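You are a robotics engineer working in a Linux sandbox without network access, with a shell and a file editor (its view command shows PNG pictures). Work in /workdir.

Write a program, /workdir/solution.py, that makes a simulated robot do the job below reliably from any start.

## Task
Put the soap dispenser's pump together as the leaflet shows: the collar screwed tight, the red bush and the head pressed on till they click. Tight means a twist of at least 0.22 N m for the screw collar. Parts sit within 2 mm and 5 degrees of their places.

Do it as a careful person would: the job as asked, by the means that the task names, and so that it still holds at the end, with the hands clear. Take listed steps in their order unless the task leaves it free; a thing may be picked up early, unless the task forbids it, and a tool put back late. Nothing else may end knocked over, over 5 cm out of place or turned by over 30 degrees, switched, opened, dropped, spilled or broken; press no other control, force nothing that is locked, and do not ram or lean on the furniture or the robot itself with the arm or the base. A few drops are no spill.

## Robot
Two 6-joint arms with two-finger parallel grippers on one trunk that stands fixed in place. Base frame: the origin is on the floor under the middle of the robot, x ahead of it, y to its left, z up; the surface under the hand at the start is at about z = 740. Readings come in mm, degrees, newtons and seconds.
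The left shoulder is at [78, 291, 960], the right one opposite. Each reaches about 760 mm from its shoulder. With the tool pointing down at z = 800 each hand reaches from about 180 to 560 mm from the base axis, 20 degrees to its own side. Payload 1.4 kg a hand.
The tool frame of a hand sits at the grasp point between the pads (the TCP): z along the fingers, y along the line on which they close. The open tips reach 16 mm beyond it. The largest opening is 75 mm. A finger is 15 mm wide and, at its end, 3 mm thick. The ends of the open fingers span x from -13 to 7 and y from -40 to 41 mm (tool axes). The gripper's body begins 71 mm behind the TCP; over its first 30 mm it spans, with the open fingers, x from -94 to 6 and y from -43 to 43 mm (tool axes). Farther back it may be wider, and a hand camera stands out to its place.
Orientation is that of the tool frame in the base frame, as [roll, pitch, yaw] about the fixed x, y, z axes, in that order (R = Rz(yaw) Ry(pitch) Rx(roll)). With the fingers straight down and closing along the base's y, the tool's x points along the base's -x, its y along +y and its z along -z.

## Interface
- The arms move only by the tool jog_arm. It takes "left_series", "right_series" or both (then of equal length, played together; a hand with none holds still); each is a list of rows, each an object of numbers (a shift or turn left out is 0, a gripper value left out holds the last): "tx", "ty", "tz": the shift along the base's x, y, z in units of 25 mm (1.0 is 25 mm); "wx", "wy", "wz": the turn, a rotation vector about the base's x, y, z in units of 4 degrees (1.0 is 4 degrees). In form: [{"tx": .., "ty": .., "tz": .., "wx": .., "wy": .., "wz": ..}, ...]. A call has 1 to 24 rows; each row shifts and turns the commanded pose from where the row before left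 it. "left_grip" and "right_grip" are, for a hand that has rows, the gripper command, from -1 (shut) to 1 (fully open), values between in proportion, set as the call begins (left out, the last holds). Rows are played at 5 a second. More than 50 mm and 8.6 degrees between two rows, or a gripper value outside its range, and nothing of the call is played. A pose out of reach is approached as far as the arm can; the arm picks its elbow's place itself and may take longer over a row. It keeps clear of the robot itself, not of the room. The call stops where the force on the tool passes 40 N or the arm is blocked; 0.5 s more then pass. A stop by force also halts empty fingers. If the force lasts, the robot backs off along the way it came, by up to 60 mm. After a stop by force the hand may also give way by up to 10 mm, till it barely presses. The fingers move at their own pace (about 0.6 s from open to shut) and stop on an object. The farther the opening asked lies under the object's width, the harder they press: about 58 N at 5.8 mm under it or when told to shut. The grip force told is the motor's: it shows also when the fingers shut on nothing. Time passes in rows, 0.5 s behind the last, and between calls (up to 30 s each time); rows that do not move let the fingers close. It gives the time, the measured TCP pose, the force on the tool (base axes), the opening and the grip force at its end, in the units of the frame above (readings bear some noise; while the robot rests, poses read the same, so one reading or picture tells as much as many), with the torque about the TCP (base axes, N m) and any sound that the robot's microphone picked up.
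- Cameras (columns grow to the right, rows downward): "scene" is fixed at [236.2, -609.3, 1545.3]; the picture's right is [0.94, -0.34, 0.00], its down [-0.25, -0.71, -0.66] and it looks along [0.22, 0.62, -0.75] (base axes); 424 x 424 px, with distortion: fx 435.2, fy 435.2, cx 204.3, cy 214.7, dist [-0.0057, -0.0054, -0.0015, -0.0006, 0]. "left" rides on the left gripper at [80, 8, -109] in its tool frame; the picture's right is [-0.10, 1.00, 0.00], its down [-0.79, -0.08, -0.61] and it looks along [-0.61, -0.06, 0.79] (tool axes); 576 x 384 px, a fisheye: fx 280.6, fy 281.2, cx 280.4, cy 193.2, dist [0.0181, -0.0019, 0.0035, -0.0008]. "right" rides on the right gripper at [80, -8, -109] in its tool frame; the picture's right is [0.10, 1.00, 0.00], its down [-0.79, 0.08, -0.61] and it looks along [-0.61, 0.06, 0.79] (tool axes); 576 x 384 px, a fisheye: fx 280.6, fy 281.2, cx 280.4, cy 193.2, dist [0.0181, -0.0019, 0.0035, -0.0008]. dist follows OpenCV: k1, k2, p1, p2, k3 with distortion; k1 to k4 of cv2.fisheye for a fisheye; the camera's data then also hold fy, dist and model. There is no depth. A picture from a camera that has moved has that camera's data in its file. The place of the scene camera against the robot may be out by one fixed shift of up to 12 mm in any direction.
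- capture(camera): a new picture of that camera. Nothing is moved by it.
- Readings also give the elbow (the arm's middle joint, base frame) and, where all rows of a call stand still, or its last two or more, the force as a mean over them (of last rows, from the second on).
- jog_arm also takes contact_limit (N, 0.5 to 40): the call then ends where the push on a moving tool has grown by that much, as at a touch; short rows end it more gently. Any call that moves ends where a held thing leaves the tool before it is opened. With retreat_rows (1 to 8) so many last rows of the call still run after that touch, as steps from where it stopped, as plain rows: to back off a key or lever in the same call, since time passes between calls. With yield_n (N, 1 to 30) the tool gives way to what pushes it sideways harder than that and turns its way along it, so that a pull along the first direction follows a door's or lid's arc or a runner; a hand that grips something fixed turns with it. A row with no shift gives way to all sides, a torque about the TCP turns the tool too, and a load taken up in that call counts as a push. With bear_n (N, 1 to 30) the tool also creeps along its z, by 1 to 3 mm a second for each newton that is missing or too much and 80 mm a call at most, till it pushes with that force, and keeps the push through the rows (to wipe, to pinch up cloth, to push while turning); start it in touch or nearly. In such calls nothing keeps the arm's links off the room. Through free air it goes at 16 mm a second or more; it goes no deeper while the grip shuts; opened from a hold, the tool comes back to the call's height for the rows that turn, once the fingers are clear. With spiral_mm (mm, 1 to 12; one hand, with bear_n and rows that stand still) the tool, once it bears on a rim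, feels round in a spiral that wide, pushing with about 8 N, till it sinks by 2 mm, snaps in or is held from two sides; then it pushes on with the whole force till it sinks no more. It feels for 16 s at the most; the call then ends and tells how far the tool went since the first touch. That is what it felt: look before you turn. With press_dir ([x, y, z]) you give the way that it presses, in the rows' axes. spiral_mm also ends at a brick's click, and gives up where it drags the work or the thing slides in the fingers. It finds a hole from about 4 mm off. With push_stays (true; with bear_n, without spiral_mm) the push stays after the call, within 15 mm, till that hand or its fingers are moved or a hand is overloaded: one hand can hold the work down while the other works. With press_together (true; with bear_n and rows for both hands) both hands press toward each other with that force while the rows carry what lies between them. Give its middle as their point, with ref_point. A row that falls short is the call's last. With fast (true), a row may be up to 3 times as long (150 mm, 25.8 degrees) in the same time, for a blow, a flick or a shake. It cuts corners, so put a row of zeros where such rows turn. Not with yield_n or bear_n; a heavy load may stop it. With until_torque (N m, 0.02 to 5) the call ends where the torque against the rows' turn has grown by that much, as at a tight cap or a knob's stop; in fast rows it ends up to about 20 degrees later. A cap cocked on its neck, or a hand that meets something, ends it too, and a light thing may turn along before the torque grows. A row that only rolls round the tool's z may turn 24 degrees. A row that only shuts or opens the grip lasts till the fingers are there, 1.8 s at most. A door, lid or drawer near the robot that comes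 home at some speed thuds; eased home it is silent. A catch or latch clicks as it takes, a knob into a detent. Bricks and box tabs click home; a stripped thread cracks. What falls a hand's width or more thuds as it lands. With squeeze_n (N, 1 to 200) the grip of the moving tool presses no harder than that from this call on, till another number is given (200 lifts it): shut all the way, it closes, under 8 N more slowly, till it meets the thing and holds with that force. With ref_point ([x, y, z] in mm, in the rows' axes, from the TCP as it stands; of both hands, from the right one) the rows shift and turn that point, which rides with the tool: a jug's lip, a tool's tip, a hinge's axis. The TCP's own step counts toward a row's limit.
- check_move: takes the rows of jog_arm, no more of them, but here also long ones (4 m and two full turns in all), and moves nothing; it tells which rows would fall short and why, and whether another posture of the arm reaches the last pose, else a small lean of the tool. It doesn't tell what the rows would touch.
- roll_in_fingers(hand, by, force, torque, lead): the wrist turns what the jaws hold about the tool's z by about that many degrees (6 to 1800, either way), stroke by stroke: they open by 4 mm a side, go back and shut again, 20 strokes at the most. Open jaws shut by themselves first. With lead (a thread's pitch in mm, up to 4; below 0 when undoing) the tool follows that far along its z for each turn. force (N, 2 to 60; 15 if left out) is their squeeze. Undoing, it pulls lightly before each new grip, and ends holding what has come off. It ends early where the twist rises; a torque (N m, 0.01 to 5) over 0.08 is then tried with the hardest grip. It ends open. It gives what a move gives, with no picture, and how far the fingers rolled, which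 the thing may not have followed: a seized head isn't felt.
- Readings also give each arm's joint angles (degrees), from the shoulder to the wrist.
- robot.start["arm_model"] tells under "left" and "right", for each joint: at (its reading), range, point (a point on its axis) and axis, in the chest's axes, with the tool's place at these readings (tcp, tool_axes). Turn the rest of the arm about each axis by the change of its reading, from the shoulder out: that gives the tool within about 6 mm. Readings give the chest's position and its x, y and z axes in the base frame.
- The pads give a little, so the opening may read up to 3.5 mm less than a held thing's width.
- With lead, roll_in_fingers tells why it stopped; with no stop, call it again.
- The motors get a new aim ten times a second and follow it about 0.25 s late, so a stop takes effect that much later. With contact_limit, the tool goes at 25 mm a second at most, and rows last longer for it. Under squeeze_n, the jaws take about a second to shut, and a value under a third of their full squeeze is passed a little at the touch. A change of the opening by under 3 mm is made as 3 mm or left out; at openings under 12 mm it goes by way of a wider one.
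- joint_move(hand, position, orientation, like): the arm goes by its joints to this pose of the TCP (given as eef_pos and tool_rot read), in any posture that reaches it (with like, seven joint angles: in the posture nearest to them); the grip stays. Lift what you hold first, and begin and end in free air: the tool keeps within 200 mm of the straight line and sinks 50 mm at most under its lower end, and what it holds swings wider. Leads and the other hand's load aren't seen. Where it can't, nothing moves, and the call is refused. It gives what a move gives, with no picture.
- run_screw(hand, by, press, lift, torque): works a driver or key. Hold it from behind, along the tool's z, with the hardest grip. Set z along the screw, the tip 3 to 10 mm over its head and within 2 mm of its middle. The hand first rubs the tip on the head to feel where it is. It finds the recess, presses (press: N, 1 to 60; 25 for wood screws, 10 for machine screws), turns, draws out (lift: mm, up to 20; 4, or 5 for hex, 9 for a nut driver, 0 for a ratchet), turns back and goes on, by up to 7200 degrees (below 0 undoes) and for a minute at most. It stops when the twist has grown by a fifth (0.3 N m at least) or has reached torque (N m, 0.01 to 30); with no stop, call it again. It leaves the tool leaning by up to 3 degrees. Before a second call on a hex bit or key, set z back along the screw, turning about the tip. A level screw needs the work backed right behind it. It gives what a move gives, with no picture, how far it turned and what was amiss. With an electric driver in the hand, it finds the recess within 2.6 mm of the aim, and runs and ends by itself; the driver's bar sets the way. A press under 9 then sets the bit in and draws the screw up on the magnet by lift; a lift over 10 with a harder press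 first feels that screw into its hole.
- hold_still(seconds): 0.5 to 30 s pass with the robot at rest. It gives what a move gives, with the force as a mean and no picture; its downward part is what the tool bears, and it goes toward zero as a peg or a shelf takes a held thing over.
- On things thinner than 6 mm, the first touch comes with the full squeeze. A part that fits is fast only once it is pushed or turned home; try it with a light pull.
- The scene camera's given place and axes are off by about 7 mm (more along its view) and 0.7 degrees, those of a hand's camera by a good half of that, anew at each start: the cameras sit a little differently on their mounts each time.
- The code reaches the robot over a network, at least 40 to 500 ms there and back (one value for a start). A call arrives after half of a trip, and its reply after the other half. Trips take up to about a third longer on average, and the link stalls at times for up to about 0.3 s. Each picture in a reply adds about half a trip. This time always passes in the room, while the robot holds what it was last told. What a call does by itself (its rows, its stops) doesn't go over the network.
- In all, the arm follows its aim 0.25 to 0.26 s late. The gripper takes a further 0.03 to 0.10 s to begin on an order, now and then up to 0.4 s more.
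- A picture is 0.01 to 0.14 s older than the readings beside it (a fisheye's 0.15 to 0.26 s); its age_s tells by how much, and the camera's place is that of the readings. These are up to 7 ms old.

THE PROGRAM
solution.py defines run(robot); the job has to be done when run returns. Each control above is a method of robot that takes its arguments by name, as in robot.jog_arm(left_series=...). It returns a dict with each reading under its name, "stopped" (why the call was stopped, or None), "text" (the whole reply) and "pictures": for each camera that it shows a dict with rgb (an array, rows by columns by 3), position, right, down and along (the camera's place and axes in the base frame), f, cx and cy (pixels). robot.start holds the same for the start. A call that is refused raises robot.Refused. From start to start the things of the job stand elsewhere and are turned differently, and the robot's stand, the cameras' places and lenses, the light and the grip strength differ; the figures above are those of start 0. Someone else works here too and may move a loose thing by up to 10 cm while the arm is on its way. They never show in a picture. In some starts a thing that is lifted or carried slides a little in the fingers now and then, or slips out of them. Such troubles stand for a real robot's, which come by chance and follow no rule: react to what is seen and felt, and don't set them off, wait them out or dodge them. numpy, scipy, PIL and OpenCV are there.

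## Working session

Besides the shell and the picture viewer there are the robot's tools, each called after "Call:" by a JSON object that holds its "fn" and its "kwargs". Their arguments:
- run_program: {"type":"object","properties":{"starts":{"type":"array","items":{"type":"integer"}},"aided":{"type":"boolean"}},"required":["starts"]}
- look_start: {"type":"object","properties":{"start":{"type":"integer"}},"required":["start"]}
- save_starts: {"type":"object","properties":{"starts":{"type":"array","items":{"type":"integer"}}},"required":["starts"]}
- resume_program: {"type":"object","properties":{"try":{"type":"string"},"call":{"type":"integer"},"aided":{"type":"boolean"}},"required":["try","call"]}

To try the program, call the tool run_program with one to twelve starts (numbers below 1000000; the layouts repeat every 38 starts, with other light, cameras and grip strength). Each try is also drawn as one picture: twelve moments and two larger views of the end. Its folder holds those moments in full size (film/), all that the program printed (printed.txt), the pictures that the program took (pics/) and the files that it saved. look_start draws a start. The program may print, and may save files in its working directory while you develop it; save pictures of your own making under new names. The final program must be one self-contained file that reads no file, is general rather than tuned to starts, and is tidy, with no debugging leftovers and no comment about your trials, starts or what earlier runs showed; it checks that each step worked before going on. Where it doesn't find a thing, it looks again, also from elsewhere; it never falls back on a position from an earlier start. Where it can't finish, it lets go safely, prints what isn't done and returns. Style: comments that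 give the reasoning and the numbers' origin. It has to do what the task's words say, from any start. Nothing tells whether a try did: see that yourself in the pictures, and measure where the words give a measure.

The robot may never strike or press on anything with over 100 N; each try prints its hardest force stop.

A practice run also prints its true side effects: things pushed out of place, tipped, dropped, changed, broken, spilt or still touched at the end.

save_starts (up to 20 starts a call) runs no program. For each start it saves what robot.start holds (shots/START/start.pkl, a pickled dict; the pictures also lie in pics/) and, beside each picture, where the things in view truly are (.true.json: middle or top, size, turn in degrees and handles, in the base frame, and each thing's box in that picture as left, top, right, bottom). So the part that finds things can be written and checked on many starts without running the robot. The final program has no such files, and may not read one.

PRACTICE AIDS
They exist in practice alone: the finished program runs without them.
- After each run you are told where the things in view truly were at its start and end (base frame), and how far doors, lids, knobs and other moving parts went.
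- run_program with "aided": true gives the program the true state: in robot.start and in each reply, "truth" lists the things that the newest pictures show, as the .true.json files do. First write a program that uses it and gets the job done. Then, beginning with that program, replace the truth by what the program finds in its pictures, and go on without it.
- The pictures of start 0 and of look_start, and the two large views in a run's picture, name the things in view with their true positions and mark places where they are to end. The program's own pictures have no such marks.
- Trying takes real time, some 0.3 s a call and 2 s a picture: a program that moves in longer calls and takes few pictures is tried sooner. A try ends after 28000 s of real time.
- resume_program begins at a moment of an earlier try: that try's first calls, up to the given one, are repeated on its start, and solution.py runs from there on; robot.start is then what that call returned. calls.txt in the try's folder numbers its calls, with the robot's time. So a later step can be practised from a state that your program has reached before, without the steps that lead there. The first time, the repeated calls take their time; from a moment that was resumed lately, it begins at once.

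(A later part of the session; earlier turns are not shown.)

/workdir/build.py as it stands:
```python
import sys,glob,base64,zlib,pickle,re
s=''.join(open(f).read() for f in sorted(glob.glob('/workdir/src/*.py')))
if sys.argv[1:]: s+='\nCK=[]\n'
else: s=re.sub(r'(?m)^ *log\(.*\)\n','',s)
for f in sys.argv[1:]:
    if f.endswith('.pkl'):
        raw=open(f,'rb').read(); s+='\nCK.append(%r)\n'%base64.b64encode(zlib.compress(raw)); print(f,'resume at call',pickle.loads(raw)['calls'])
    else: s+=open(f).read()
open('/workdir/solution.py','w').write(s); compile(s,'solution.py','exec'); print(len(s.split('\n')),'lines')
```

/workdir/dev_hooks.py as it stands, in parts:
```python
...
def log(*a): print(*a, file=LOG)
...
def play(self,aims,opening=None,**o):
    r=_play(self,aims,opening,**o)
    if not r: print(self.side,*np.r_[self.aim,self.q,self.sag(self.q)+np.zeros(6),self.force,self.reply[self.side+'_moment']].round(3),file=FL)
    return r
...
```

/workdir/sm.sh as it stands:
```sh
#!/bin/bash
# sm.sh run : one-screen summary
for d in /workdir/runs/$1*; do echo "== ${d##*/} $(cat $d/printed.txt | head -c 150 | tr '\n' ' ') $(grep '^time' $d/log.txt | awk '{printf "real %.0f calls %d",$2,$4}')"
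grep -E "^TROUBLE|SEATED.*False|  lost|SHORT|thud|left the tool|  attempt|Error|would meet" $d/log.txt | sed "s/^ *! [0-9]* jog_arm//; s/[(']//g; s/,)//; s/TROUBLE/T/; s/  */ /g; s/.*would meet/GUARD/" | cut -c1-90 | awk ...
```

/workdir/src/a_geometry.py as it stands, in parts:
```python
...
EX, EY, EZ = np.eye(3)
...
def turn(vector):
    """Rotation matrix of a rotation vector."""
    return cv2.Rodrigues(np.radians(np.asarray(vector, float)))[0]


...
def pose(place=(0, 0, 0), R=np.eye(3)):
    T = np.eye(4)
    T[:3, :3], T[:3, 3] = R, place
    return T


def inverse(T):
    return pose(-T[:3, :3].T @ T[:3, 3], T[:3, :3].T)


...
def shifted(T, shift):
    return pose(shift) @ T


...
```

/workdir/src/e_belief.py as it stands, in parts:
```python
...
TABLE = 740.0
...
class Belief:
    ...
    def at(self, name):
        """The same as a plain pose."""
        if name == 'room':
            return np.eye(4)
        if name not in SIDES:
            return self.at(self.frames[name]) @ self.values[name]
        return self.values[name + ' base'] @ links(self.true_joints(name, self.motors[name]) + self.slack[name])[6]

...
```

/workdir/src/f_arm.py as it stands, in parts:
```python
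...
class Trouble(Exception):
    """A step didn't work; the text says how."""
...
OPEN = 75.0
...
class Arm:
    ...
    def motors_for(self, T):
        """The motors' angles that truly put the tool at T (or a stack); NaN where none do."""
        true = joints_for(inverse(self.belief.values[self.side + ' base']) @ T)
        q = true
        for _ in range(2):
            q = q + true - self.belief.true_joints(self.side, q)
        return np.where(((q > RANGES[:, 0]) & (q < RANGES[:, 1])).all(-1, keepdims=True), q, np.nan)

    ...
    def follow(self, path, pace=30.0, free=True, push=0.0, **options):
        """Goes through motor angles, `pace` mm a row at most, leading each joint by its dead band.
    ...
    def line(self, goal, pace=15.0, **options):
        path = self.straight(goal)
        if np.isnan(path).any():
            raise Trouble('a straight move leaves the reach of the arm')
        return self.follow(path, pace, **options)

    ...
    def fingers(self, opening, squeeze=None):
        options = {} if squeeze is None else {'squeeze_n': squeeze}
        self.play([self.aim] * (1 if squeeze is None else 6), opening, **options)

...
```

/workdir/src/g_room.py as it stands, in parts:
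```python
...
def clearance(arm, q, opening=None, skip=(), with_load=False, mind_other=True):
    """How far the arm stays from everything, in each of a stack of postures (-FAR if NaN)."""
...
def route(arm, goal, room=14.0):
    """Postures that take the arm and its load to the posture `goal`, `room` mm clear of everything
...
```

Call:
{"fn": "run_program", "kwargs": {"starts": [258,277,282,284,290,295,298,303], "aided": true}}

```text
start 258: the program ran to its end; ended at 990 s after 561 calls; force stops 0; side effects: none; picture: runs/062_start258/film.png
truly, at the start (base frame, mm): soap dispenser middle [333.0, -193.0, 811.0], turned 91.0 degrees; seal ring middle [552.0, -360.0, 745.0], turned 118.0 degrees; pump barrel middle [554.0, 3.0, 780.0], turned -111.0 degrees; dip tube middle [437.0, -403.0, 789.0], turned -91.0 degrees; valve ball middle [381.0, 235.0, 746.0], turned -77.0 degrees; pump spring middle [400.0, -95.0, 758.0], turned 167.0 degrees; pump piston middle [438.0, -339.0, 785.0], turned -91.0 degrees; guide bush middle [501.0, -73.0, 747.0], turned 134.0 degrees; screw collar middle [540.0, -148.0, 751.0], turned 144.0 degrees; pump head middle [261.0, 74.0, 753.0], turned 109.0 degrees; drying board middle [315.0, 70.0, 771.0], turned -82.0 degrees; drying board middle [438.0, -275.0, 777.0], turned -91.0 degrees
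truly, at the end (base frame, mm): soap dispenser middle [421.0, 30.0, 811.0], turned 117.0 degrees; pump barrel middle [420.0, 29.0, 858.0], turned -103.0 degrees; pump piston middle [420.0, 29.0, 903.0], turned -43.0 degrees; guide bush middle [420.0, 29.0, 900.0], turned 144.0 degrees; screw collar middle [421.0, 30.0, 880.0], turned 158.0 degrees; pump head middle [413.0, 40.0, 938.0], turned -149.0 degrees; drying board middle [438.0, -276.0, 777.0], turned -91.0 degrees; drying board middle [315.0, 70.0, 771.0], turned -82.0 degrees
The pump is put together.

start 277: the program ran to its end; ended at 939 s after 560 calls; force stops 0; side effects: none; picture: runs/062_start277/film.png
truly, at the start (base frame, mm): soap dispenser middle [395.0, -52.0, 811.0], turned -170.0 degrees; seal ring middle [597.0, -441.0, 745.0], turned 37.0 degrees; pump barrel middle [647.0, 138.0, 780.0], turned 159.0 degrees; dip tube middle [554.0, -344.0, 789.0], turned -92.0 degrees; valve ball middle [641.0, 210.0, 746.0], turned 26.0 degrees; pump spring middle [476.0, -100.0, 758.0], turned 11.0 degrees; pump piston middle [556.0, -280.0, 785.0], turned -92.0 degrees; guide bush middle [647.0, 278.0, 747.0], turned -141.0 degrees; screw collar middle [452.0, -246.0, 751.0], turned -88.0 degrees; pump head middle [448.0, 136.0, 762.0], turned 3.0 degrees; drying board middle [486.0, 144.0, 771.0], turned -59.0 degrees
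truly, at the end (base frame, mm): soap dispenser middle [395.0, -52.0, 811.0], turned -170.0 degrees; pump barrel middle [394.0, -52.0, 858.0], turned 129.0 degrees; pump piston middle [395.0, -52.0, 903.0], turned -72.0 degrees; guide bush middle [394.0, -52.0, 900.0], turned 166.0 degrees; screw collar middle [395.0, -52.0, 880.0], turned -77.0 degrees; pump head middle [392.0, -65.0, 937.0], turned -9.0 degrees; drying board middle [486.0, 144.0, 771.0], turned -59.0 degrees; drying board middle [558.0, -216.0, 777.0], turned -92.0 degrees
The pump is put together.

start 282: the program ran to its end; ended at 963 s after 608 calls; force stops 0; side effects: none; picture: runs/062_start282/film.png
truly, at the start (base frame, mm): soap dispenser middle [532.0, 15.0, 811.0], turned -86.0 degrees; seal ring middle [415.0, -35.0, 745.0], turned -110.0 degrees; pump barrel middle [460.0, 367.0, 780.0], turned 98.0 degrees; dip tube middle [460.0, -398.0, 789.0], turned -90.0 degrees; valve ball middle [367.0, 272.0, 746.0], turned 18.0 degrees; pump spring middle [534.0, -378.0, 758.0], turned -132.0 degrees; pump piston middle [461.0, -334.0, 785.0], turned -90.0 degrees; guide bush middle [366.0, -207.0, 747.0], turned -112.0 degrees; screw collar middle [498.0, -209.0, 763.0], turned 11.0 degrees; pump head middle [378.0, 24.0, 753.0], turned -91.0 degrees; drying board middle [455.0, 200.0, 771.0], turned -90.0 degrees; drying board middle [461.0, -270.0, 777.0], turned -90.0 degrees
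truly, at the end (base frame, mm): soap dispenser middle [324.0, -51.0, 811.0], turned -69.0 degrees; pump barrel middle [324.0, -51.0, 858.0], turned 30.0 degrees; pump piston middle [324.0, -51.0, 903.0], turned -54.0 degrees; guide bush middle [324.0, -51.0, 900.0], turned -91.0 degrees; screw collar middle [324.0, -51.0, 880.0], turned 48.0 degrees; pump head middle [311.0, -48.0, 937.0], turned -103.0 degrees; drying board middle [460.0, -270.0, 777.0], turned -90.0 degrees; drying board middle [455.0, 200.0, 771.0], turned -90.0 degrees
The pump is put together.

start 284: the program ran to its end; ended at 932 s after 580 calls; force stops 0; side effects: none; picture: runs/062_start284/film.png
truly, at the start (base frame, mm): soap dispenser middle [315.0, 117.0, 811.0], turned -43.0 degrees; seal ring middle [589.0, 77.0, 745.0], turned -96.0 degrees; pump barrel middle [518.0, 123.0, 780.0], turned -24.0 degrees; dip tube middle [349.0, -286.0, 789.0], turned -79.0 degrees; valve ball middle [371.0, 248.0, 746.0], turned -21.0 degrees; pump spring middle [552.0, -131.0, 758.0], turned -17.0 degrees; pump piston middle [337.0, -223.0, 785.0], turned -79.0 degrees; guide bush middle [382.0, 215.0, 747.0], turned 80.0 degrees; screw collar middle [239.0, -80.0, 751.0], turned 48.0 degrees; pump head middle [550.0, 345.0, 753.0], turned 105.0 degrees; drying board middle [326.0, -160.0, 777.0], turned -79.0 degrees; drying board middle [455.0, 250.0, 771.0], turned -90.0 degrees
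truly, at the end (base frame, mm): soap dispenser middle [316.0, 116.0, 811.0], turned -44.0 degrees; pump barrel middle [316.0, 115.0, 858.0], turned -48.0 degrees; pump piston middle [316.0, 115.0, 903.0], turned -41.0 degrees; guide bush middle [316.0, 115.0, 900.0], turned 53.0 degrees; screw collar middle [316.0, 116.0, 880.0], turned 160.0 degrees; pump head middle [329.0, 116.0, 937.0], turned 96.0 degrees; drying board middle [455.0, 250.0, 771.0], turned -90.0 degrees; drying board middle [326.0, -160.0, 777.0], turned -80.0 degrees
The pump is put together.

start 290: the program ran to its end; ended at 1119 s after 619 calls; force stops 0; side effects: none; picture: runs/062_start290/film.png
truly, at the start (base frame, mm): soap dispenser middle [550.0, -267.0, 811.0], turned 83.0 degrees; seal ring middle [642.0, -344.0, 745.0], turned -135.0 degrees; pump barrel middle [337.0, 306.0, 780.0], turned -96.0 degrees; dip tube middle [456.0, -424.0, 789.0], turned -90.0 degrees; valve ball middle [451.0, 85.0, 758.0], turned -162.0 degrees; pump spring middle [490.0, -90.0, 758.0], turned -85.0 degrees; pump piston middle [455.0, -360.0, 785.0], turned -90.0 degrees; guide bush middle [461.0, 165.0, 747.0], turned 102.0 degrees; screw collar middle [366.0, -207.0, 751.0], turned 177.0 degrees; pump head middle [374.0, 9.0, 753.0], turned -29.0 degrees; drying board middle [455.0, -296.0, 777.0], turned -90.0 degrees; drying board middle [399.0, 170.0, 771.0], turned -73.0 degrees
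truly, at the end (base frame, mm): soap dispenser middle [321.0, -81.0, 811.0], turned 115.0 degrees; pump barrel middle [320.0, -81.0, 858.0], turned 173.0 degrees; pump piston middle [320.0, -81.0, 903.0], turned -67.0 degrees; guide bush middle [320.0, -81.0, 900.0], turned 18.0 degrees; screw collar middle [321.0, -81.0, 880.0], turned -174.0 degrees; pump head middle [316.0, -94.0, 937.0], turned -18.0 degrees; drying board middle [454.0, -296.0, 777.0], turned -90.0 degrees; drying board middle [399.0, 170.0, 771.0], turned -73.0 degrees
The pump is put together.

start 295: the program ran to its end; ended at 947 s after 542 calls; force stops 0; side effects: none; picture: runs/062_start295/film.png
truly, at the start (base frame, mm): soap dispenser middle [327.0, 64.0, 811.0], turned -51.0 degrees; seal ring middle [518.0, -278.0, 752.0], turned -158.0 degrees; pump barrel middle [424.0, 390.0, 792.0], turned -75.0 degrees; dip tube middle [467.0, -318.0, 789.0], turned -88.0 degrees; pump spring middle [526.0, 25.0, 758.0], turned 84.0 degrees; pump piston middle [465.0, -254.0, 785.0], turned -88.0 degrees; guide bush middle [495.0, 101.0, 747.0], turned 144.0 degrees; screw collar middle [535.0, -189.0, 751.0], turned -45.0 degrees; pump head middle [345.0, 296.0, 753.0], turned -65.0 degrees; drying board middle [413.0, 279.0, 771.0], turned -111.0 degrees; drying board middle [463.0, -190.0, 777.0], turned -88.0 degrees
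truly, at the end (base frame, mm): soap dispenser middle [327.0, 62.0, 811.0], turned -52.0 degrees; pump barrel middle [326.0, 63.0, 858.0], turned -139.0 degrees; pump piston middle [326.0, 63.0, 903.0], turned -50.0 degrees; guide bush middle [326.0, 63.0, 900.0], turned 118.0 degrees; screw collar middle [327.0, 62.0, 880.0], turned -14.0 degrees; pump head middle [313.0, 67.0, 937.0], turned -107.0 degrees; drying board middle [413.0, 279.0, 771.0], turned -111.0 degrees; drying board middle [462.0, -190.0, 777.0], turned -88.0 degrees
The pump is put together.

start 298: the program ran to its end; ended at 936 s after 570 calls; force stops 0; side effects: none; picture: runs/062_start298/film.png
truly, at the start (base frame, mm): soap dispenser middle [544.0, 17.0, 811.0], turned -159.0 degrees; seal ring middle [414.0, 18.0, 745.0], turned -115.0 degrees; pump barrel middle [556.0, 268.0, 753.0], turned 97.0 degrees; dip tube middle [438.0, -343.0, 789.0], turned -89.0 degrees; valve ball middle [524.0, 332.0, 746.0], turned -178.0 degrees; pump spring middle [359.0, -122.0, 758.0], turned 150.0 degrees; pump piston middle [436.0, -279.0, 785.0], turned -89.0 degrees; guide bush middle [366.0, 208.0, 747.0], turned -72.0 degrees; screw collar middle [532.0, -110.0, 751.0], turned 134.0 degrees; pump head middle [373.0, 283.0, 753.0], turned 148.0 degrees; drying board middle [455.0, 200.0, 771.0], turned -90.0 degrees; drying board middle [435.0, -215.0, 777.0], turned -89.0 degrees
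truly, at the end (base frame, mm): soap dispenser middle [330.0, -17.0, 811.0], turned -177.0 degrees; pump barrel middle [330.0, -17.0, 858.0], turned 74.0 degrees; pump piston middle [330.0, -16.0, 903.0], turned -47.0 degrees; guide bush middle [330.0, -17.0, 900.0], turned -104.0 degrees; screw collar middle [330.0, -17.0, 880.0], turned 142.0 degrees; pump head middle [342.0, -20.0, 937.0], turned 73.0 degrees; drying board middle [434.0, -215.0, 777.0], turned -89.0 degrees; drying board middle [455.0, 200.0, 771.0], turned -90.0 degrees
The pump is put together.

start 303: the program ran to its end; ended at 952 s after 529 calls; force stops 0; side effects: none; picture: runs/062_start303/film.png
truly, at the start (base frame, mm): soap dispenser middle [550.0, 259.0, 811.0], turned -170.0 degrees; seal ring middle [528.0, -65.0, 757.0], turned 42.0 degrees; pump barrel middle [487.0, 469.0, 780.0], turned -54.0 degrees; dip tube middle [482.0, -249.0, 789.0], turned -91.0 degrees; pump spring middle [467.0, -309.0, 758.0], turned -82.0 degrees; pump piston middle [483.0, -185.0, 785.0], turned -91.0 degrees; guide bush middle [520.0, 83.0, 747.0], turned -88.0 degrees; screw collar middle [437.0, 90.0, 751.0], turned 104.0 degrees; pump head middle [351.0, 338.0, 753.0], turned -90.0 degrees; drying board middle [418.0, 284.0, 771.0], turned -96.0 degrees; drying board middle [484.0, -121.0, 777.0], turned -91.0 degrees
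truly, at the end (base frame, mm): soap dispenser middle [355.0, -2.0, 811.0], turned 145.0 degrees; pump barrel middle [355.0, -2.0, 858.0], turned -122.0 degrees; pump piston middle [355.0, -2.0, 903.0], turned -67.0 degrees; guide bush middle [355.0, -2.0, 900.0], turned -114.0 degrees; screw collar middle [355.0, -2.0, 880.0], turned 82.0 degrees; pump head middle [347.0, 8.0, 937.0], turned -143.0 degrees; drying board middle [418.0, 284.0, 771.0], turned -96.0 degrees; drying board middle [483.0, -121.0, 777.0], turned -91.0 degrees
The pump is put together.
```

```bash
cd /workdir; ./sm.sh 062 | cut -c1-200; for s in 258 277 282 284 290 295 298 303; do echo -n "$s: "; grep "tighten" runs/062_start$s/log.txt | tail -1 | cut -c1-120; done; grep -c "heard: snap" runs/062*/log.txt | tr '\n' ' '
```

```text
== 062_start258 The pump is put together.  real 1272 calls 561
== 062_start277 The pump is put together.  real 1177 calls 560
   1x T head the head is not where it was
== 062_start282 The pump is put together.  real 1214 calls 608
== 062_start284 The pump is put together.  real 1191 calls 580
== 062_start290 The pump is put together.  real 1396 calls 619
   1x  stopped in row 6 right hand): the held thing left the tool; the commanded pose is now the
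   1x T ) stopped in row 6 right hand): the held thing left the tool
   1x  lost bottle 0.0
== 062_start295 The pump is put together.  real 1235 calls 542
== 062_start298 The pump is put together.  real 1178 calls 570
== 062_start303 The pump is put together.  real 1180 calls 529
258:    tighten 1.0 (0.49, 0.4) 10.964943893342422
277:    tighten 0.9 (0.52, 0.41) 3.4110860562447964
282:    tighten 1.0 (0.55, 0.45) 5.686930424165094
284:    tighten 1.0 (0.5, 0.42) 1.8092390435852579
290:    tighten 1.0 (0.51, 0.37) 3.9102083111095656
295:    tighten 1.0 (0.49, 0.39) 7.035601683419557
298:    tighten 1.2 (0.54, 0.38) 8.128631853162823
303:    tighten 1.0 (0.52, 0.38) 6.770736750230512
runs/062_start258/log.txt:2 runs/062_start277/log.txt:2 runs/062_start282/log.txt:2 runs/062_start284/log.txt:2 runs/062_start290/log.txt:2 runs/062_start295/log.txt:2 runs/062_start298/log.txt:2 runs/062_start303/log.txt:2 
```

```bash
cd /workdir; grep -v "^      fit\|^   look\|head pan\|^      try" runs/062_start290/log.txt | grep -A12 "^grasp bottle" | head -24 | cut -c1-170; grep "^grasp bottle" runs/*/log.txt | grep -v "opening 46" | cut -c1-120; grep "search bottle" runs/*/log.txt | awk '$NF>20' | cut -c1-140 | head
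```

```text
grasp bottle right cost 3.2 opening 46 pitch 25
   at grip [ 0.42  0.05 -0.28 -0.07  0.5   0.32]
   shut 32.1 33.8
   ! 43 jog_arm stopped in row 6 (right hand): the held thing left the tool; the commanded pose is now the measured one | stopped in row 6 (right hand): the held thing le
TROUBLE () stopped in row 6 (right hand): the held thing left the tool
   lost bottle 0.0
   search bottle 1.02 [ 547.26 -269.39  740.07] 0.0
   locate bottle 2 0.99
      bottle  belief [ 547.69 -268.97  811.01] tilt 0.0 sd [1.47 1.41 0.48] truth [545.0, -269.0, 811.0] 0 [740.0, 882.0]
station [320. -80.] 92.03396112305501 4.438193935030168
station [300.  60.] 97.49478409556885 5.581285127045445
station [ 350. -100.] 100.21102733731453 4.740223764987441
grasp bottle right cost 3.2 opening 46 pitch 25
   at grip [ 0.87 -0.07  0.09  0.23 -0.35  1.34]
   shut 31.9 33.7
   in hand bottle lean 25 tips 126.9 opening 31.9 [ 56.64   1.21 132.05]
   landing 24 tilt 1 drop 0
      still bottle 453 share 1.03 was 1.07 moved 0.08
   landing 24 tilt 1 drop 0
      still bottle 454 share 1.02 was 1.07 moved 0.07
   down [323.81 -77.44 741.47] tilt 1 [0.6 0.1 3.1]
   locate bottle 2 1.00
      bottle  belief [323.8  -79.39 810.97] tilt 0.0 sd [1.4  1.27 0.48] truth [322.0, -80.0, 811.0] 0 [740.0, 882.0]
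station [323.8  -79.41] 1.8515262683817326 4.6021991089057614
runs/046_start8/log.txt:grasp bottle left cost 2.9 opening 74 pitch 90
runs/046_start8/log.txt:grasp bottle left cost 2.9 opening 74 pitch 90
runs/046_start8/log.txt:grasp bottle left cost 2.9 opening 74 pitch 90
runs/046_start8/log.txt:grasp bottle left cost 2.9 opening 74 pitch 90
runs/046_start8/log.txt:grasp bottle left cost 2.9 opening 74 pitch 90
runs/046_start8/log.txt:grasp bottle left cost 2.9 opening 74 pitch 90
runs/046_start8/log.txt:grasp bottle left cost 2.9 opening 74 pitch 90
runs/046_start8/log.txt:grasp bottle left cost 1.2 opening 74 pitch 90
runs/046_start8/log.txt:grasp bottle left cost 1.2 opening 74 pitch 90
runs/046_start8/log.txt:grasp bottle left cost 1.2 opening 74 pitch 90
runs/046_start8/log.txt:grasp bottle left cost 1.2 opening 74 pitch 90
```

```bash
cd /workdir; cat src/i_find.py
```

```text
# ======================================================================================
# Finding things.  Pictures from several places are laid over each other as a map seen from
# above: what really is at the map's height adds up, and the leaflet's drawings, the arms'
# shadows and the background do not.
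# ======================================================================================

CELL = 3.0
MAP = np.stack(np.meshgrid(np.arange(170, 800, CELL), np.arange(-660, 660, CELL), indexing='ij'), -1)
BOARDS = ('long', 'short')
# Where the left hand takes its pictures of the table (x, y, z, heading, pitch); the right mirrors it.
SURVEY = [(300, 300, 1040, 0, 12), (250, 390, 1000, 30, 0), (400, 430, 1000, -50, 20),
          (410, 280, 1030, 0, 15), (420, 130, 1020, -25, 15), (300, 120, 1020, -15, 3)]
HOLDERS = {'tube': (128, 0, 0), 'piston': (64, 0, 0)}


def camera_of(view):
    arm = view.arm
    return arm.frames(view.q)[6] @ arm.belief.values[arm.side + ' mount']


def bodies_in(view, skip):
    """The hands and the known things, as (solids, pose) in the camera's frame."""
    belief, back = view.arm.belief, inverse(camera_of(view))
    own, other = view.hands
    return [(own, inverse(belief.values[view.arm.side + ' mount']))] + [
        (solids, back @ T) for solids, T in [other, *standing(belief, skip)]]


def uncovered(view, bodies):
    """A mask of the pixels that show none of the bodies.  Of a board's top only the rim counts."""
    mask = np.ones(view.light.shape, np.uint8)
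    for solids, T in bodies:
        for solid in solids:
            points = carry(T, solid.edges[0][::3])
            points = points[unit(points)[:, 2] > 0.2]
            pixels = view.pixel(points).astype(np.int32)
            if solid.colour == 'wood' and isinstance(solid, Block):
                mask[tuple(pixels[view.shows(pixels)].T[::-1])] = 0
            elif len(points):
                cv2.fillConvexPoly(mask, cv2.convexHull(pixels), 0)
    return cv2.erode(mask, disc(7))


def ground(belief, spots, skip=()):
    """The height of the table, or of a board, at each (x, y)."""
    points = np.insert(spots, 2, TABLE + 6, -1)
    on = [SHAPES[name][0].distance(carry(inverse(belief.at(name)), points)) < 0
          for name in BOARDS if name in belief.values and name not in skip]
    return TABLE + 12 * np.any(on, 0) + 0 * points[..., 2]


def chart(views, colour, height, skip=()):
    """How much each cell of the map, at a height above the ground, looks like a colour."""
    cells = np.dstack([MAP, ground(views[0].arm.belief, MAP) + height])
    total, weights = 0, 1e-6
    for view in views:
        points = carry(inverse(camera_of(view)), cells)
        pixels = view.pixel(points)
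        free = view.shows(pixels) * sample(uncovered(view, bodies_in(view, skip)), pixels)
        if colour == 'steel':
            like = sample(view.wires().likeness(colour), pixels)
        else:
            like = sample(view.likeness(colour), pixels)
        if colour in ('white', 'grey'):
            # These differ from the table only by being lighter or darker than what is round them.
            light = sample(np.log(view.soft.mean(2) + 10), pixels) * (1 if colour == 'white' else -1)
            like = like * ramp(cv2.morphologyEx(light, cv2.MORPH_TOPHAT, disc(13)), 0.03, 0.25)
        weight = free * (400 / norm(points)) ** 2
        total, weights = total + weight * like, weights + weight
    return (total / (weights + 0.3)).astype(np.float32)


def find_slab(picture, length, width):
    """The pose on the table in which a rectangle stands out best from a map, and its contrast."""
    coarse = cv2.blur(picture, (2, 2))[::2, ::2]
    offsets = np.stack(np.meshgrid(*[np.arange(-41, 42) * 2 * CELL] * 2, indexing='ij'), -1)
    best = (-np.inf,)
    for yaw in range(0, 180, 3):
        R = turn(yaw * EZ)
        beyond = (np.abs(offsets @ R[:2, :2]) - (length / 2, width / 2)).max(-1)
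        inside, border = beyond < 0, (beyond >= 0) & (beyond < 24)
        score = cv2.filter2D(coarse, -1, inside / inside.sum() - border / border.sum(), borderType=cv2.BORDER_REPLICATE)
        if score.max() > best[0]:
            best = score.max(), pose(np.r_[MAP[::2, ::2].reshape(-1, 2)[score.argmax()], TABLE], R)
    return best[::-1]


def rough_fit(view, name):
    """A fit of a board with a long reach: each point of its outline is drawn to the best step from
    wood to no wood within 30 pixels.  Teaches the belief, and returns (points that were
    already within 5 pixels, points in sight)."""
    belief = view.arm.belief
    belief.move(view.arm.side, view.q)
    seen, bodies = belief.where(name).seen_from(belief.camera(view.arm.side)), bodies_in(view, BOARDS)
    outline = Outline(view, SHAPES[name][:1], seen.T, bodies, 4.0, on_rim)
    if outline.count < 20:
        return 0, 0
    pixels, normals, J = outline.project(seen.T)
    t = np.arange(-36, 37)
    line = pixels[:, None] + normals[:, None] * t[:, None]
    wood = outline.likeness(line)
    bare = (1 - wood) * view.shows(line) * sample(uncovered(view, bodies), line)
    step = (cv2.blur(wood, (7, 1))[:, 3:-9] * cv2.blur(bare, (7, 1))[:, 9:-3]) * (1 - np.abs(t[6:-6]) / 100)
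    misses, found = t[6:-6][step.argmax(1)], step.max(1) > 0.35
    slack = spread(5, 5, 5, 1.5, 1.5, 1.5)
    prior, left = np.linalg.inv(belief.doubt(seen) + slack), 0 * misses
    for scale in (16, 8, 4, 4):
        weighed = J.T * found / (1 + (left / scale) ** 2) ** 2 / 6 ** 2
        left = misses - J @ np.linalg.solve(weighed @ J + prior, weighed @ misses)
    belief.learn(seen, *discounted(weighed @ J, weighed @ misses, slack))
    return np.sum(found & (np.abs(misses) < 5)), outline.count


def find_boards(arms, views):
    """Finds the two boards, and learns the arms' errors from how the pictures show them."""
    belief, now = arms[0].belief, [arm.q for arm in arms]
    wood, slabs = chart(views, 'wood', 12), []
    for _ in BOARDS:
        T, contrast = find_slab(wood, 290, 88)
        if contrast < 0.2:
            raise Trouble('the drying boards are not to be found')
        wood *= SHAPES['long'][0].distance(carry(inverse(T), np.insert(MAP, 2, TABLE + 6, -1))) > 15
        slabs.append(T)

    # Which board is which shows in its length.  The first fits start far off, so each round
    # hands on its poses, but not its trust in them.
    blank, outcomes = copy.deepcopy((belief.values, belief.cov)), []
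    for order in (slabs, slabs[::-1]):
        belief.values = copy.deepcopy(blank[0])
        for _ in range(4):
            belief.cov = blank[1].copy()
            for name, T in zip(BOARDS, order):
                belief.put(name, belief.values.get(name, T), spread(25, 25, 0.1, 0.1, 0.1, 3))
            share = np.divide(*np.sum([rough_fit(view, name) for view in views for name in BOARDS], 0))
        log('rough', share)
        outcomes.append((share, belief.values, belief.cov))
    _, belief.values, belief.cov = max(outcomes, key=lambda outcome: outcome[0])

    def support(name, T):
        belief.put(name, T, 0)
        share = refine(nearest(views, T.T[:3, 3], 5), name, T.T, spread(2, 2, 2, 0.5, 0.5, 0.5))[1]
        log('support', name, share)
        return share

    def calibrate(mm):
        slack = spread(*[mm] * 3, *[mm / 4] * 3)
        for view in views:
            belief.move(view.arm.side, view.q)
            for name in BOARDS:
                seen, fit = fit_thing(view.arm, view, name, slack)
                if fit.count > 60 and fit.share > 0.7 and fit.surprise < 4:
                    belief.learn(seen, *discounted(fit.info, fit.pull, slack))

    # Which way round each lies shows in its pegs.
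    for name in BOARDS:
        half = pose(R=turn(180 * EZ))
        if support(name, belief.own(name)) > support(name, belief.own(name) @ half):
            belief.put(name, belief.own(name) @ half, 0)
    calibrate(2)
    calibrate(0.5)
    for arm, q in zip(arms, now):
        belief.move(arm.side, q)


def nearest(views, point, count):
    """The views that show a point from the least distance."""
    rated = []
    for view in views:
        local = carry(inverse(camera_of(view)), [point])
        if view.shows(view.pixel(local), 15)[0] and not hidden(local, np.zeros(3), bodies_in(view, SHAPES))[0]:
            rated.append((norm(local[0]), view))
    return [view for _, view in sorted(rated, key=lambda pair: pair[0])[:count]]


def lowest(name, T):
    """The lowest point of a thing, in its own frame."""
    points = np.vstack([solid.edges[0] for solid in SHAPES[name]])
    return points[np.argmin(points @ T[2, :3])]


def floors_near(belief, name, *spots):
    """The heights that a thing near the spots may rest on: it may overhang a board's edge."""
    return np.unique(ground(belief, np.vstack([spot + square([-12, 0, 12]) for spot in spots]), [name]))


def resting(belief, name, T):
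    """As a measurement (information, pull): a thing's lowest point is on the table or a board."""
    point = lowest(name, T)
    low, middle = carry(T, [point, SHAPES[name][0].middle])
    H = np.r_[T[2, :3], np.radians(np.cross(point, T[2, :3]))] / 0.5
    return np.outer(H, H), H * min(floors_near(belief, name, low[:2], middle[:2]) - low[2], key=abs) / 0.5


def refine(views, name, T, doubt):
    """Fits a resting thing's pose to several views together.  Each camera's place counts as known
    to a millimetre or so.  Returns the pose, the share of its outline that is found, and how
    closely the outline lies on edges of its colour."""
    slack, prior, guess = spread(1, 1, 1, 0.3, 0.3, 0.3), np.linalg.inv(doubt), T
    scenes = [(view, inverse(camera_of(view)), bodies_in(view, [name])) for view in views]
    for stage in range(4):
        fits = [Fit(view, SHAPES[name], back @ T, doubt + slack, bodies) for view, back, bodies in scenes]
        terms = [discounted(fit.info, fit.pull, slack) for fit in fits if fit.share > 0.45]
        if not terms:
            return T, 0, 0
        info, pull = map(sum, zip(*terms, *[resting(views[0].arm.belief, name, T)] * (stage > 0)))
        doubt = np.linalg.inv(info + prior)
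        T = nudge(T, doubt @ (pull - prior @ gap(guess, T)))
    count = sum(fit.count for fit in fits) + 10
    return T, *np.sum([(fit.share * fit.count, fit.closeness() * fit.count) for fit in fits if fit.count], 0) / count


def best_fit(refined):
    return max(refined, key=lambda entry: entry[1] + 2 * entry[2])[:2]


def find_leaflet(views):
    """Its print is full of thin lines, like the spring.  The map shows them behind its lower edge,
    but the bottle's label does too, so only the outline tells where the leaflet ends."""
    T = find_slab(chart(views, 'steel', 0), 420, 60)[0]
    T = T @ pose(R=turn((90 if T[0, 1] > 0 else -90) * EZ)) @ pose(-30 * EX)
    near = nearest(views, T[:3, 3], 6)
    return best_fit(refine(near, 'leaflet', T @ pose(aside * EY), spread(5, 15, 0.1, 0.1, 0.1, 2))
                    for aside in range(-160, 161, 40))[0]


def attitudes(name):
    """The ways in which a part may lie, as one list of rotations for each tilt.  They are some 30
    degrees apart; long parts cannot lean, but need finer steps round the vertical."""
    if name in ('ring', 'bush', 'collar', 'head'):
        leans = [(tilt, max(1, round(12 * np.sin(np.radians(tilt))))) for tilt in range(0, 181, 30)]
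    else:
        leans = [(0, 1)] + [(87, 24)] * (name != 'ball') + [(180, 1)] * (name == 'barrel')
    return [[turn(360 * k / count * EZ) @ turn(tilt * EY) @ turn(spin * EZ) for k in range(count)
             for spin in range(0, 360, 360 if name != 'head' else 24 if count > 1 else 12)] for tilt, count in leans]


def middle_of(name):
    return (max(solid.high for solid in SHAPES[name] if isinstance(solid, Round)) / 2) * EZ


def spots_of(views, name, skip):
    """Where the map shows a part's colour, at the height of its middle as it stands or lies; and
    where it was before, or else its holder on the long board."""
    belief, solid, peaks = views[0].arm.belief, SHAPES[name][name == 'bottle'], []
    for height in (solid.middle[2], solid.radius)[:1 + (solid.middle[2] > 15)]:
        picture = cv2.GaussianBlur(chart(views, solid.colour, height, skip), (0, 0), 0.7 * solid.radius / CELL)
        tops = picture == cv2.dilate(picture, disc(11))
        peaks += zip(picture[tops], MAP[tops])
    spots = ([carry(belief.at(name), middle_of(name))[:2]] if name in belief.values else
             [carry(belief.at('long'), HOLDERS[name])[:2]] if name in HOLDERS else [])
    for strength, spot in sorted(peaks, key=lambda peak: -peak[0])[:4]:
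        if strength > 0.5 * max(peak[0] for peak in peaks) and all(norm(spot - other) > 12 for other in spots):
            spots.append(spot)
    return spots


def likeliest(views, name, turns, spot):
    """Of the rotations, resting on the table or a board near a spot, the pose whose outline fits
    the views best.  Each view in turn weeds out two thirds."""
    solids, middle, floors = SHAPES[name], middle_of(name), floors_near(views[0].arm.belief, name, spot)
    reach = 8 + middle[2] / 3
    shifts = np.array([(x, y, z) for x, y in square(np.linspace(-reach, reach, 13)) for z in floors - floors[-1]])
    poses = [pose(np.r_[spot, 0] - R @ middle, R) for R in turns]
    rated = [[shifted(T, (floors[-1] - carry(T, lowest(name, T))[2]) * EZ), 0 * shifts[:, 0], 10] for T in poses]
    for view in views:
        back, bodies = inverse(camera_of(view)), bodies_in(view, [name])
        for entry in rated:
            T, centre = back @ entry[0], carry(entry[0], middle)
            outline = Outline(view.wires() if name == 'spring' else view, solids, T, bodies, 4.0, on_rim)
            if outline.count > 3:
                moves = view.pixel(carry(back, centre + shifts)) - view.pixel(carry(back, centre))
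                entry[1] += outline.count * outline.match(*outline.project(T)[:2], moves, 2.0)
                entry[2] += outline.count
        rated = sorted(rated, key=lambda entry: -entry[1].max() / entry[2])[:max(4, len(rated) // 3)]
    T, score, count = rated[0]
    return score.max() / count, shifted(T, shifts[score.argmax()])


def recognise(views, name):
    """The pose in which a part fits the views best, and the share of its outline found there."""
    middle, colour = adjoint(pose(middle_of(name))), SHAPES[name][0].colour
    # The map masks other things only where they could be taken for this one.
    skip = [other for other in SEATS if colour in HUES and SHAPES[other][0].colour != colour]
    rated, found = [], [(np.eye(4), 0, 0)]
    for spot in spots_of(views, name, [name, *skip, *BOARDS * (name != 'spring')]):
        near = nearest(views, np.r_[spot, TABLE + 25], 3)
        if near:
            rated += [(*likeliest(near, name, turns, spot), near) for turns in attitudes(name)]
    for score, T, near in rated:
        if score > 0.7 * max(entry[0] for entry in rated):
            lean = 1 if abs(T[2, 2]) > 0.99 else 12
            found.append(refine(near, name, T, middle @ spread(2.5, 2.5, 2.5, lean, lean, 12) @ middle.T))
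            log('      try', name, T[:3, 3], '%.2f' % score, angle(T[:3, 2], EZ).round(), '->', angle(found[-1][0][:3, 2], EZ).round(), '%.2f' % found[-1][1], '%.2f' % found[-1][2])
    return best_fit(found)


def lay(belief, name, T):
    """Takes in that a part rests at about this pose.  What stands nearly upright stands quite so,
    but for the tube, which hangs by its cup, and the piston: these have play in their holders."""
    flat, middle = abs(T[2, 2]) > np.cos(np.radians(6)), adjoint(pose(middle_of(name)))
    belief.put(name, T, middle @ spread(2, 2, 2, *[2 if flat else 5] * 2, 4) @ middle.T)
    if flat and name not in HOLDERS:
        level(belief, name)
    if not (flat and name == 'tube'):
        belief.learn(belief.where(name), *resting(belief, name, belief.at(name)))


def level(belief, name):
    known = belief.where(name)
    R = known.T[:3, :3]
    H = np.c_[np.zeros((2, 3)), R[:2]] / 0.1
    belief.learn(known, H.T @ H, H.T @ turn_vector(swing(R[:, 2], np.sign(R[2, 2]) * EZ))[:2] / 0.1)


def survey(arms, aside=0):
    """Pictures of the whole table, from places that are above anything on it.  `aside` turns them all."""
    views = []
    for arm, mirror in zip(arms, (1, -1)):
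        travel(arm.other, HOME[arm.other.side])
        for x, y, z, heading, pitch in SURVEY:
            T = pose(np.subtract((x, mirror * y, z), SHOULDERS[arm.side]), hand_turn(mirror * (heading + aside), pitch))
            travel(arm, joints_for(T), opening=None if arm.load else OPEN)
            views.append(arm.photo())
            if not arm.load:
                learn_mount(arm, views[-1])
            look(arm, landmarks(arm.belief), views[-1])
    return views


def search(views):
    """Looks for all parts that are missing.  The spring comes last, as any edge resembles it."""
    belief = views[0].arm.belief
    for name in ('bottle', 'barrel', 'collar', 'head', 'ring', 'bush', 'ball', 'tube', 'piston', 'spring'):
        if name not in belief.values:
            T, share = recognise(views, name)
            log('   search', name, '%.2f' % share, T[:3, 3], angle(T[:3, 2], EZ).round())
            if share > 0.6:
                lay(belief, name, T)
            for view in views:
                view.maps.clear()


def close_looks(arms, name, aside):
    """Two near pictures of a thing, from about `aside` degrees to the left and right."""
    belief, views = arms[0].belief, []
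    middle = carry(belief.at(name), middle_of(name))
    reach = SHAPES[name][0].radius * 0.7
    points = middle + [(0, 0, 0), *np.c_[square([-reach, reach]), [0] * 4], (0, 0, SHAPES[name][0].extent / 2)]
    if name in HOLDERS and belief.at(name)[2, 2] > 0.9:
        points = points + 32 * EZ * (points[:, 2:] == middle[2])
    # A thing that leans on a board has some of these points inside the board.
    points[:, 2] = np.maximum(points[:, 2], ground(belief, points[:, :2]) + 3)
    distances = np.array((140, 170, 200, 240)) + (80 if name == 'bottle' else 0)
    able = sorted((arm for arm in arms if not arm.load), key=lambda arm: norm(middle - SHOULDERS[arm.side]))
    for bodies, arm, way in itertools.product((standing(belief, [name]), ()), able, (1, -1)):
        own = bearing(arm, middle)
        headings = own + way * np.arange(10, 111, 20)
        q = vantage(arm, points, headings, own + way * aside, distances, (30, 40, 50, 65), bodies)
        if q is not None:
            make_way(arm, q[None])
            travel(arm, q, opening=OPEN)
            views.append(arm.photo())
            look(arm, landmarks(belief, name), views[-1])
            if len(views) == 2:
                break
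    return views


def locate(arms, name):
    """Makes sure where a thing is on the table, and how it lies."""
    belief = arms[0].belief
    for aside, good in ((35, 0.76), (60, 0.72), (20, 0.68), (45, 0.64), (75, 0.6)):
        if name not in belief.values:
            search(survey(arms, (aside - 35) / 3))
        if name in belief.values:
            before, views = carry(belief.at(name), middle_of(name)), close_looks(arms, name, aside)
            T, share = recognise(views, name) if views else (None, 0)
            log('   locate', name, len(views), '%.2f' % share)
            if share < 0.55:
                belief.forget(name)
                continue
            lay(belief, name, T)
            if share > good and norm(carry(T, middle_of(name)) - before) < 25:
                look(views[-1].arm, [name], views[-1])
                return
    raise Trouble('the %s is not to be found' % name)
```

```bash
cd /workdir; grep -v "^      fit\|^   look\|head pan\|^      try" runs/046_start8/log.txt | grep -B3 -A10 "^grasp bottle left cost 2.9" | head -50 | cut -c1-170; cat dev_stop.py; cat src/c_parts.py | head -70
```

```text
   locate bottle 2 0.83
      bottle  belief [427.91  41.85 771.83] tilt 88.4 sd [0.5  1.23 0.95] truth [439.0, 36.0, 770.0] 90 [728.0, 812.0]
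station [340.   0.] 20.181392745377735 [np.float64(3.581467367320186), np.float64(3.6055999882702237)]
grasp bottle left cost 2.9 opening 74 pitch 90
TROUBLE () the bottle is not where it was
   locate bottle 2 0.62
   locate bottle 2 0.86
      bottle  belief [427.91  41.27 771.39] tilt 88.8 sd [0.5  1.2  0.93] truth [439.0, 36.0, 770.0] 90 [728.0, 812.0]
station [340.   0.] 20.054969296702126 [np.float64(3.581258882162673), np.float64(3.60547218161417)]
grasp bottle left cost 2.9 opening 74 pitch 90
TROUBLE () the bottle is not where it was
   locate bottle 2 0.65
   locate bottle 2 0.94
      bottle  belief [429.1   41.5  771.15] tilt 89.0 sd [0.49 1.31 1.04] truth [439.0, 36.0, 770.0] 90 [728.0, 812.0]
station [340.   0.] 20.000818813509596 [np.float64(3.6113934289694147), np.float64(3.606835442392567)]
grasp bottle left cost 2.9 opening 74 pitch 90
TROUBLE () the bottle is not where it was
   locate bottle 2 0.55
   locate bottle 2 0.93
      bottle  belief [429.15  41.58 771.69] tilt 88.5 sd [0.5  1.31 1.03] truth [439.0, 36.0, 770.0] 90 [728.0, 812.0]
station [340.   0.] 19.801232685146175 [np.float64(3.6113613700981664), np.float64(3.60693064875418)]
grasp bottle left cost 2.9 opening 74 pitch 90
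TROUBLE () the bottle is not where it was
   locate bottle 2 0.72
   locate bottle 2 0.94
      bottle  belief [429.37  39.82 770.38] tilt 89.7 sd [0.52 6.51 2.  ] truth [439.0, 36.0, 770.0] 90 [728.0, 812.0]
station [340.   0.] 19.641568838188533 [np.float64(3.6116112941636715), np.float64(3.6064998038919245)]
grasp bottle left cost 2.9 opening 74 pitch 90
TROUBLE () the bottle is not where it was
   locate bottle 2 0.65
   locate bottle 2 0.93
      bottle  belief [428.47  41.05 771.13] tilt 89.0 sd [0.5  1.18 0.9 ] truth [439.0, 36.0, 770.0] 90 [728.0, 812.0]
station [340.   0.] 19.5 [np.float64(3.581195817692724), np.float64(3.606839721098607)]
grasp bottle left cost 2.9 opening 74 pitch 90
TROUBLE () the bottle is not where it was
   locate bottle 2 0.66
   locate bottle 2 0.93
      bottle  belief [428.29  40.76 771.05] tilt 89.1 sd [0.47 1.17 0.89] truth [439.0, 36.0, 770.0] 90 [728.0, 812.0]
station [340.   0.] 19.5 [np.float64(3.61148594626233), np.float64(3.6061724105669852)]
grasp bottle left cost 2.9 opening 74 pitch 90
   at grip True [-0.06  0.6   0.16 -0.09  0.11 -0.1 ]
   shut 59.4 39.2
   down [285.96 233.26 771.17] tilt 90 [-1.1 -0.7  0.4]
   locate bottle 2 0.84
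      bottle  belief [354.48 208.7  771.51] tilt 88.7 sd [0.54 6.51 2.  ] truth [364.0, 205.0, 771.0] 89 [728.0, 814.0]
grasp bottle left cost 1.2 opening 74 pitch 90
TROUBLE () the bottle is not where it was
   locate bottle 2 0.84
      bottle  belief [355.13 208.13 771.11] tilt 89.1 sd [0.58 6.51 2.  ] truth [364.0, 205.0, 771.0] 89 [728.0, 814.0]
station [340.   0.] 19.5 [np.float64(3.6116393586914666), np.float64(3.606762248428344)]
STOP[0]='barrel'


# ======================================================================================
# The things of the job, each with its foot at z = 0.  Their measures come from fitting these
# shapes to close pictures of them.
# ======================================================================================

SHAPES = {
    'ring': [Round('orange', [(11.3, 0), (12.1, 0), (12.9, 2), (12.9, 5.9), (16.4, 5.9), (16.4, 9.9), (11.3, 9.9)])],
    'barrel': [Round('white', [(4, 0), (8.7, 0), (10.8, 4), (10.8, 68.7), (16, 68.7), (16, 71.8), (10.8, 71.8),
                               (10.8, 80.2), (8.75, 80.2), (8.75, 6), (4, 2)])],
    'tube': [Round('yellow', [(0, 0), (3, 0), (3, 60), (8.1, 60), (8.1, 70), (6.5, 70), (2, 64), (0, 64)])],
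    'ball': [Round('blue', [(6 * np.sin(a), 6 - 6 * np.cos(a)) for a in np.linspace(0, np.pi, 19)])],
    'spring': [cup('steel', 8, 0, 0, 36)],
    'piston': [Round('grey', [(0, 0), (7.45, 0), (8.25, 0.8), (8.25, 11.3), (7.45, 12.1), (4.7, 12.1), (4.7, 65.2),
                              (3.3, 66.6), (0, 66.6)])],
    'bush': [Round('crimson', [(6.3, 0), (7.3, 0), (8.2, 2), (8.2, 6), (10.6, 6), (10.6, 15.1),
                               (5.3, 15.1), (5.3, 9)])],
    'collar': [Round('teal', [(17.5, 0), (20.6, 0), (20.6, 22.5), (11.7, 22.5), (11.7, 20.4), (17.5, 20.4)])],
    'head': [Round('teal', [(5, 0), (7.8, 0), (7.8, 11.8), (15.9, 15.6), (15.9, 24.5), (12.6, 25.8),
                            (0, 25.8), (0, 12), (5, 12)]),
             Block('teal', [(x, side * y, z) for x, y in ((13, 6.6), (41.1, 3.55))
                            for side in (1, -1) for z in (17.3, 22.7)])],
    'bottle': [Round('green', [(0, 0), (28, 0), (30, 2), (30, 34.2), (0, 34.2)]),
               cup('teal', 30.1, 0, 34.2, 89.2),
               Round('green', [(0, 89.2), (30, 89.2), (30, 105.7), (16.5, 124.2), (16.5, 142),
                               (13.25, 142), (13.25, 100), (0, 100)])],
    # The two drying boards with their holders and pegs, and the leaflet on its stand.
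    'long': [box('wood', (-160, 160), (-44.2, 44.2), (0, 12), 2), cup('wood', 7, 4, 12, 74, (128, 0, 0)),
             cup('wood', 11.8, 9.3, 12, 20, (64, 0, 0)), cup('wood', 16.3, 13.8, 12, 19.6),
             cup('wood', 5.3, 0, 12, 25.6, (-64, 0, 0))],
    'short': [box('wood', (-128, 128), (-44.2, 44.2), (0, 12), 2), cup('wood', 13.7, 11.2, 12, 62, (-96, 0, 0)),
              cup('wood', 5, 3, 12, 18, (-32, 0, 0)), cup('wood', 4.4, 0, 12, 31.4, (32, 0, 0)),
              cup('wood', 11.3, 8.8, 12, 20, (96, 0, 0))],
    'leaflet': [Block('white', [(x, y, z) for y in (-210, 210) for x, z in ((0, 0), (193, 0), (133, 265))], 4)]}


def gripper(opening):
    """The fingers (a tip and a root each) and, last, the body behind them, in the tool's frame.
    A section gives z, the edge towards the camera and the far edge (x), inner and outer face (y)."""
    sections = [(15.1, 6.9, -5.9, -0.1, 2.6), (-12.9, 7.9, -29.6, 0.7, 6.8), (-58, 9.5, -67.8, 2.1, 23.7)]
    rings = [[(near, inner, z), (near, outer, z), (far, inner, z), (far, inner + 2, z)]
             for z, near, far, inner, outer in sections]
    fingers = [Block('black', (np.array(a + b) + [0, opening / 2, 0]) * [1, side, 1])
               for a, b in zip(rings, rings[1:]) for side in (1, -1)]
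    reach = max(45, opening / 2 + 26)
    return fingers + [box('black', (-94, 11), (-reach, reach), (-130, -53), 20)]
```

```bash
cd /workdir; cat > dev_topple.py <<'E'

_set_down=set_down; RND=np.random.default_rng(); ONCE=[1]
def set_down(arm,spot):
    b=arm.belief
    if arm.load=='bottle' and ONCE[0]:
        ONCE[0]=0
        for _ in range(200):
            T=b.at('bottle'); way=turn(RND.uniform(0,360)*EZ)@EX
            goal=pose(np.r_[T[:2,3]+RND.uniform(0.2,1)*(spot-T[:2,3]),TABLE+50],turn(38*way)@T[:3,:3])@inverse(b.values['bottle'])
            q=arm.motors_for(goal)
            if np.isnan(q).any() or clearance(arm,q[None],OPEN,with_load=True)[0]<22: continue
            path=route(arm,q)
            if path is None: continue
            arm.follow(path,25); break
        log('DROP bottle',b.at('bottle')[:3,3],b.at('bottle')[:3,2])
        arm.fingers(arm.width+25); arm.play([arm.aim]*3); arm.line(shifted(arm.tool,60*EZ)); arm.fingers(0,12)
        raise Trouble('DROP bottle')
    _set_down(arm,spot)
E
echo "STOP[0]='ring'; BUDGET[0]=420" > dev_stop.py; python3 build.py dev_hooks.py dev_topple.py dev_run.py dev_stop.py
```

```text
2895 lines
```

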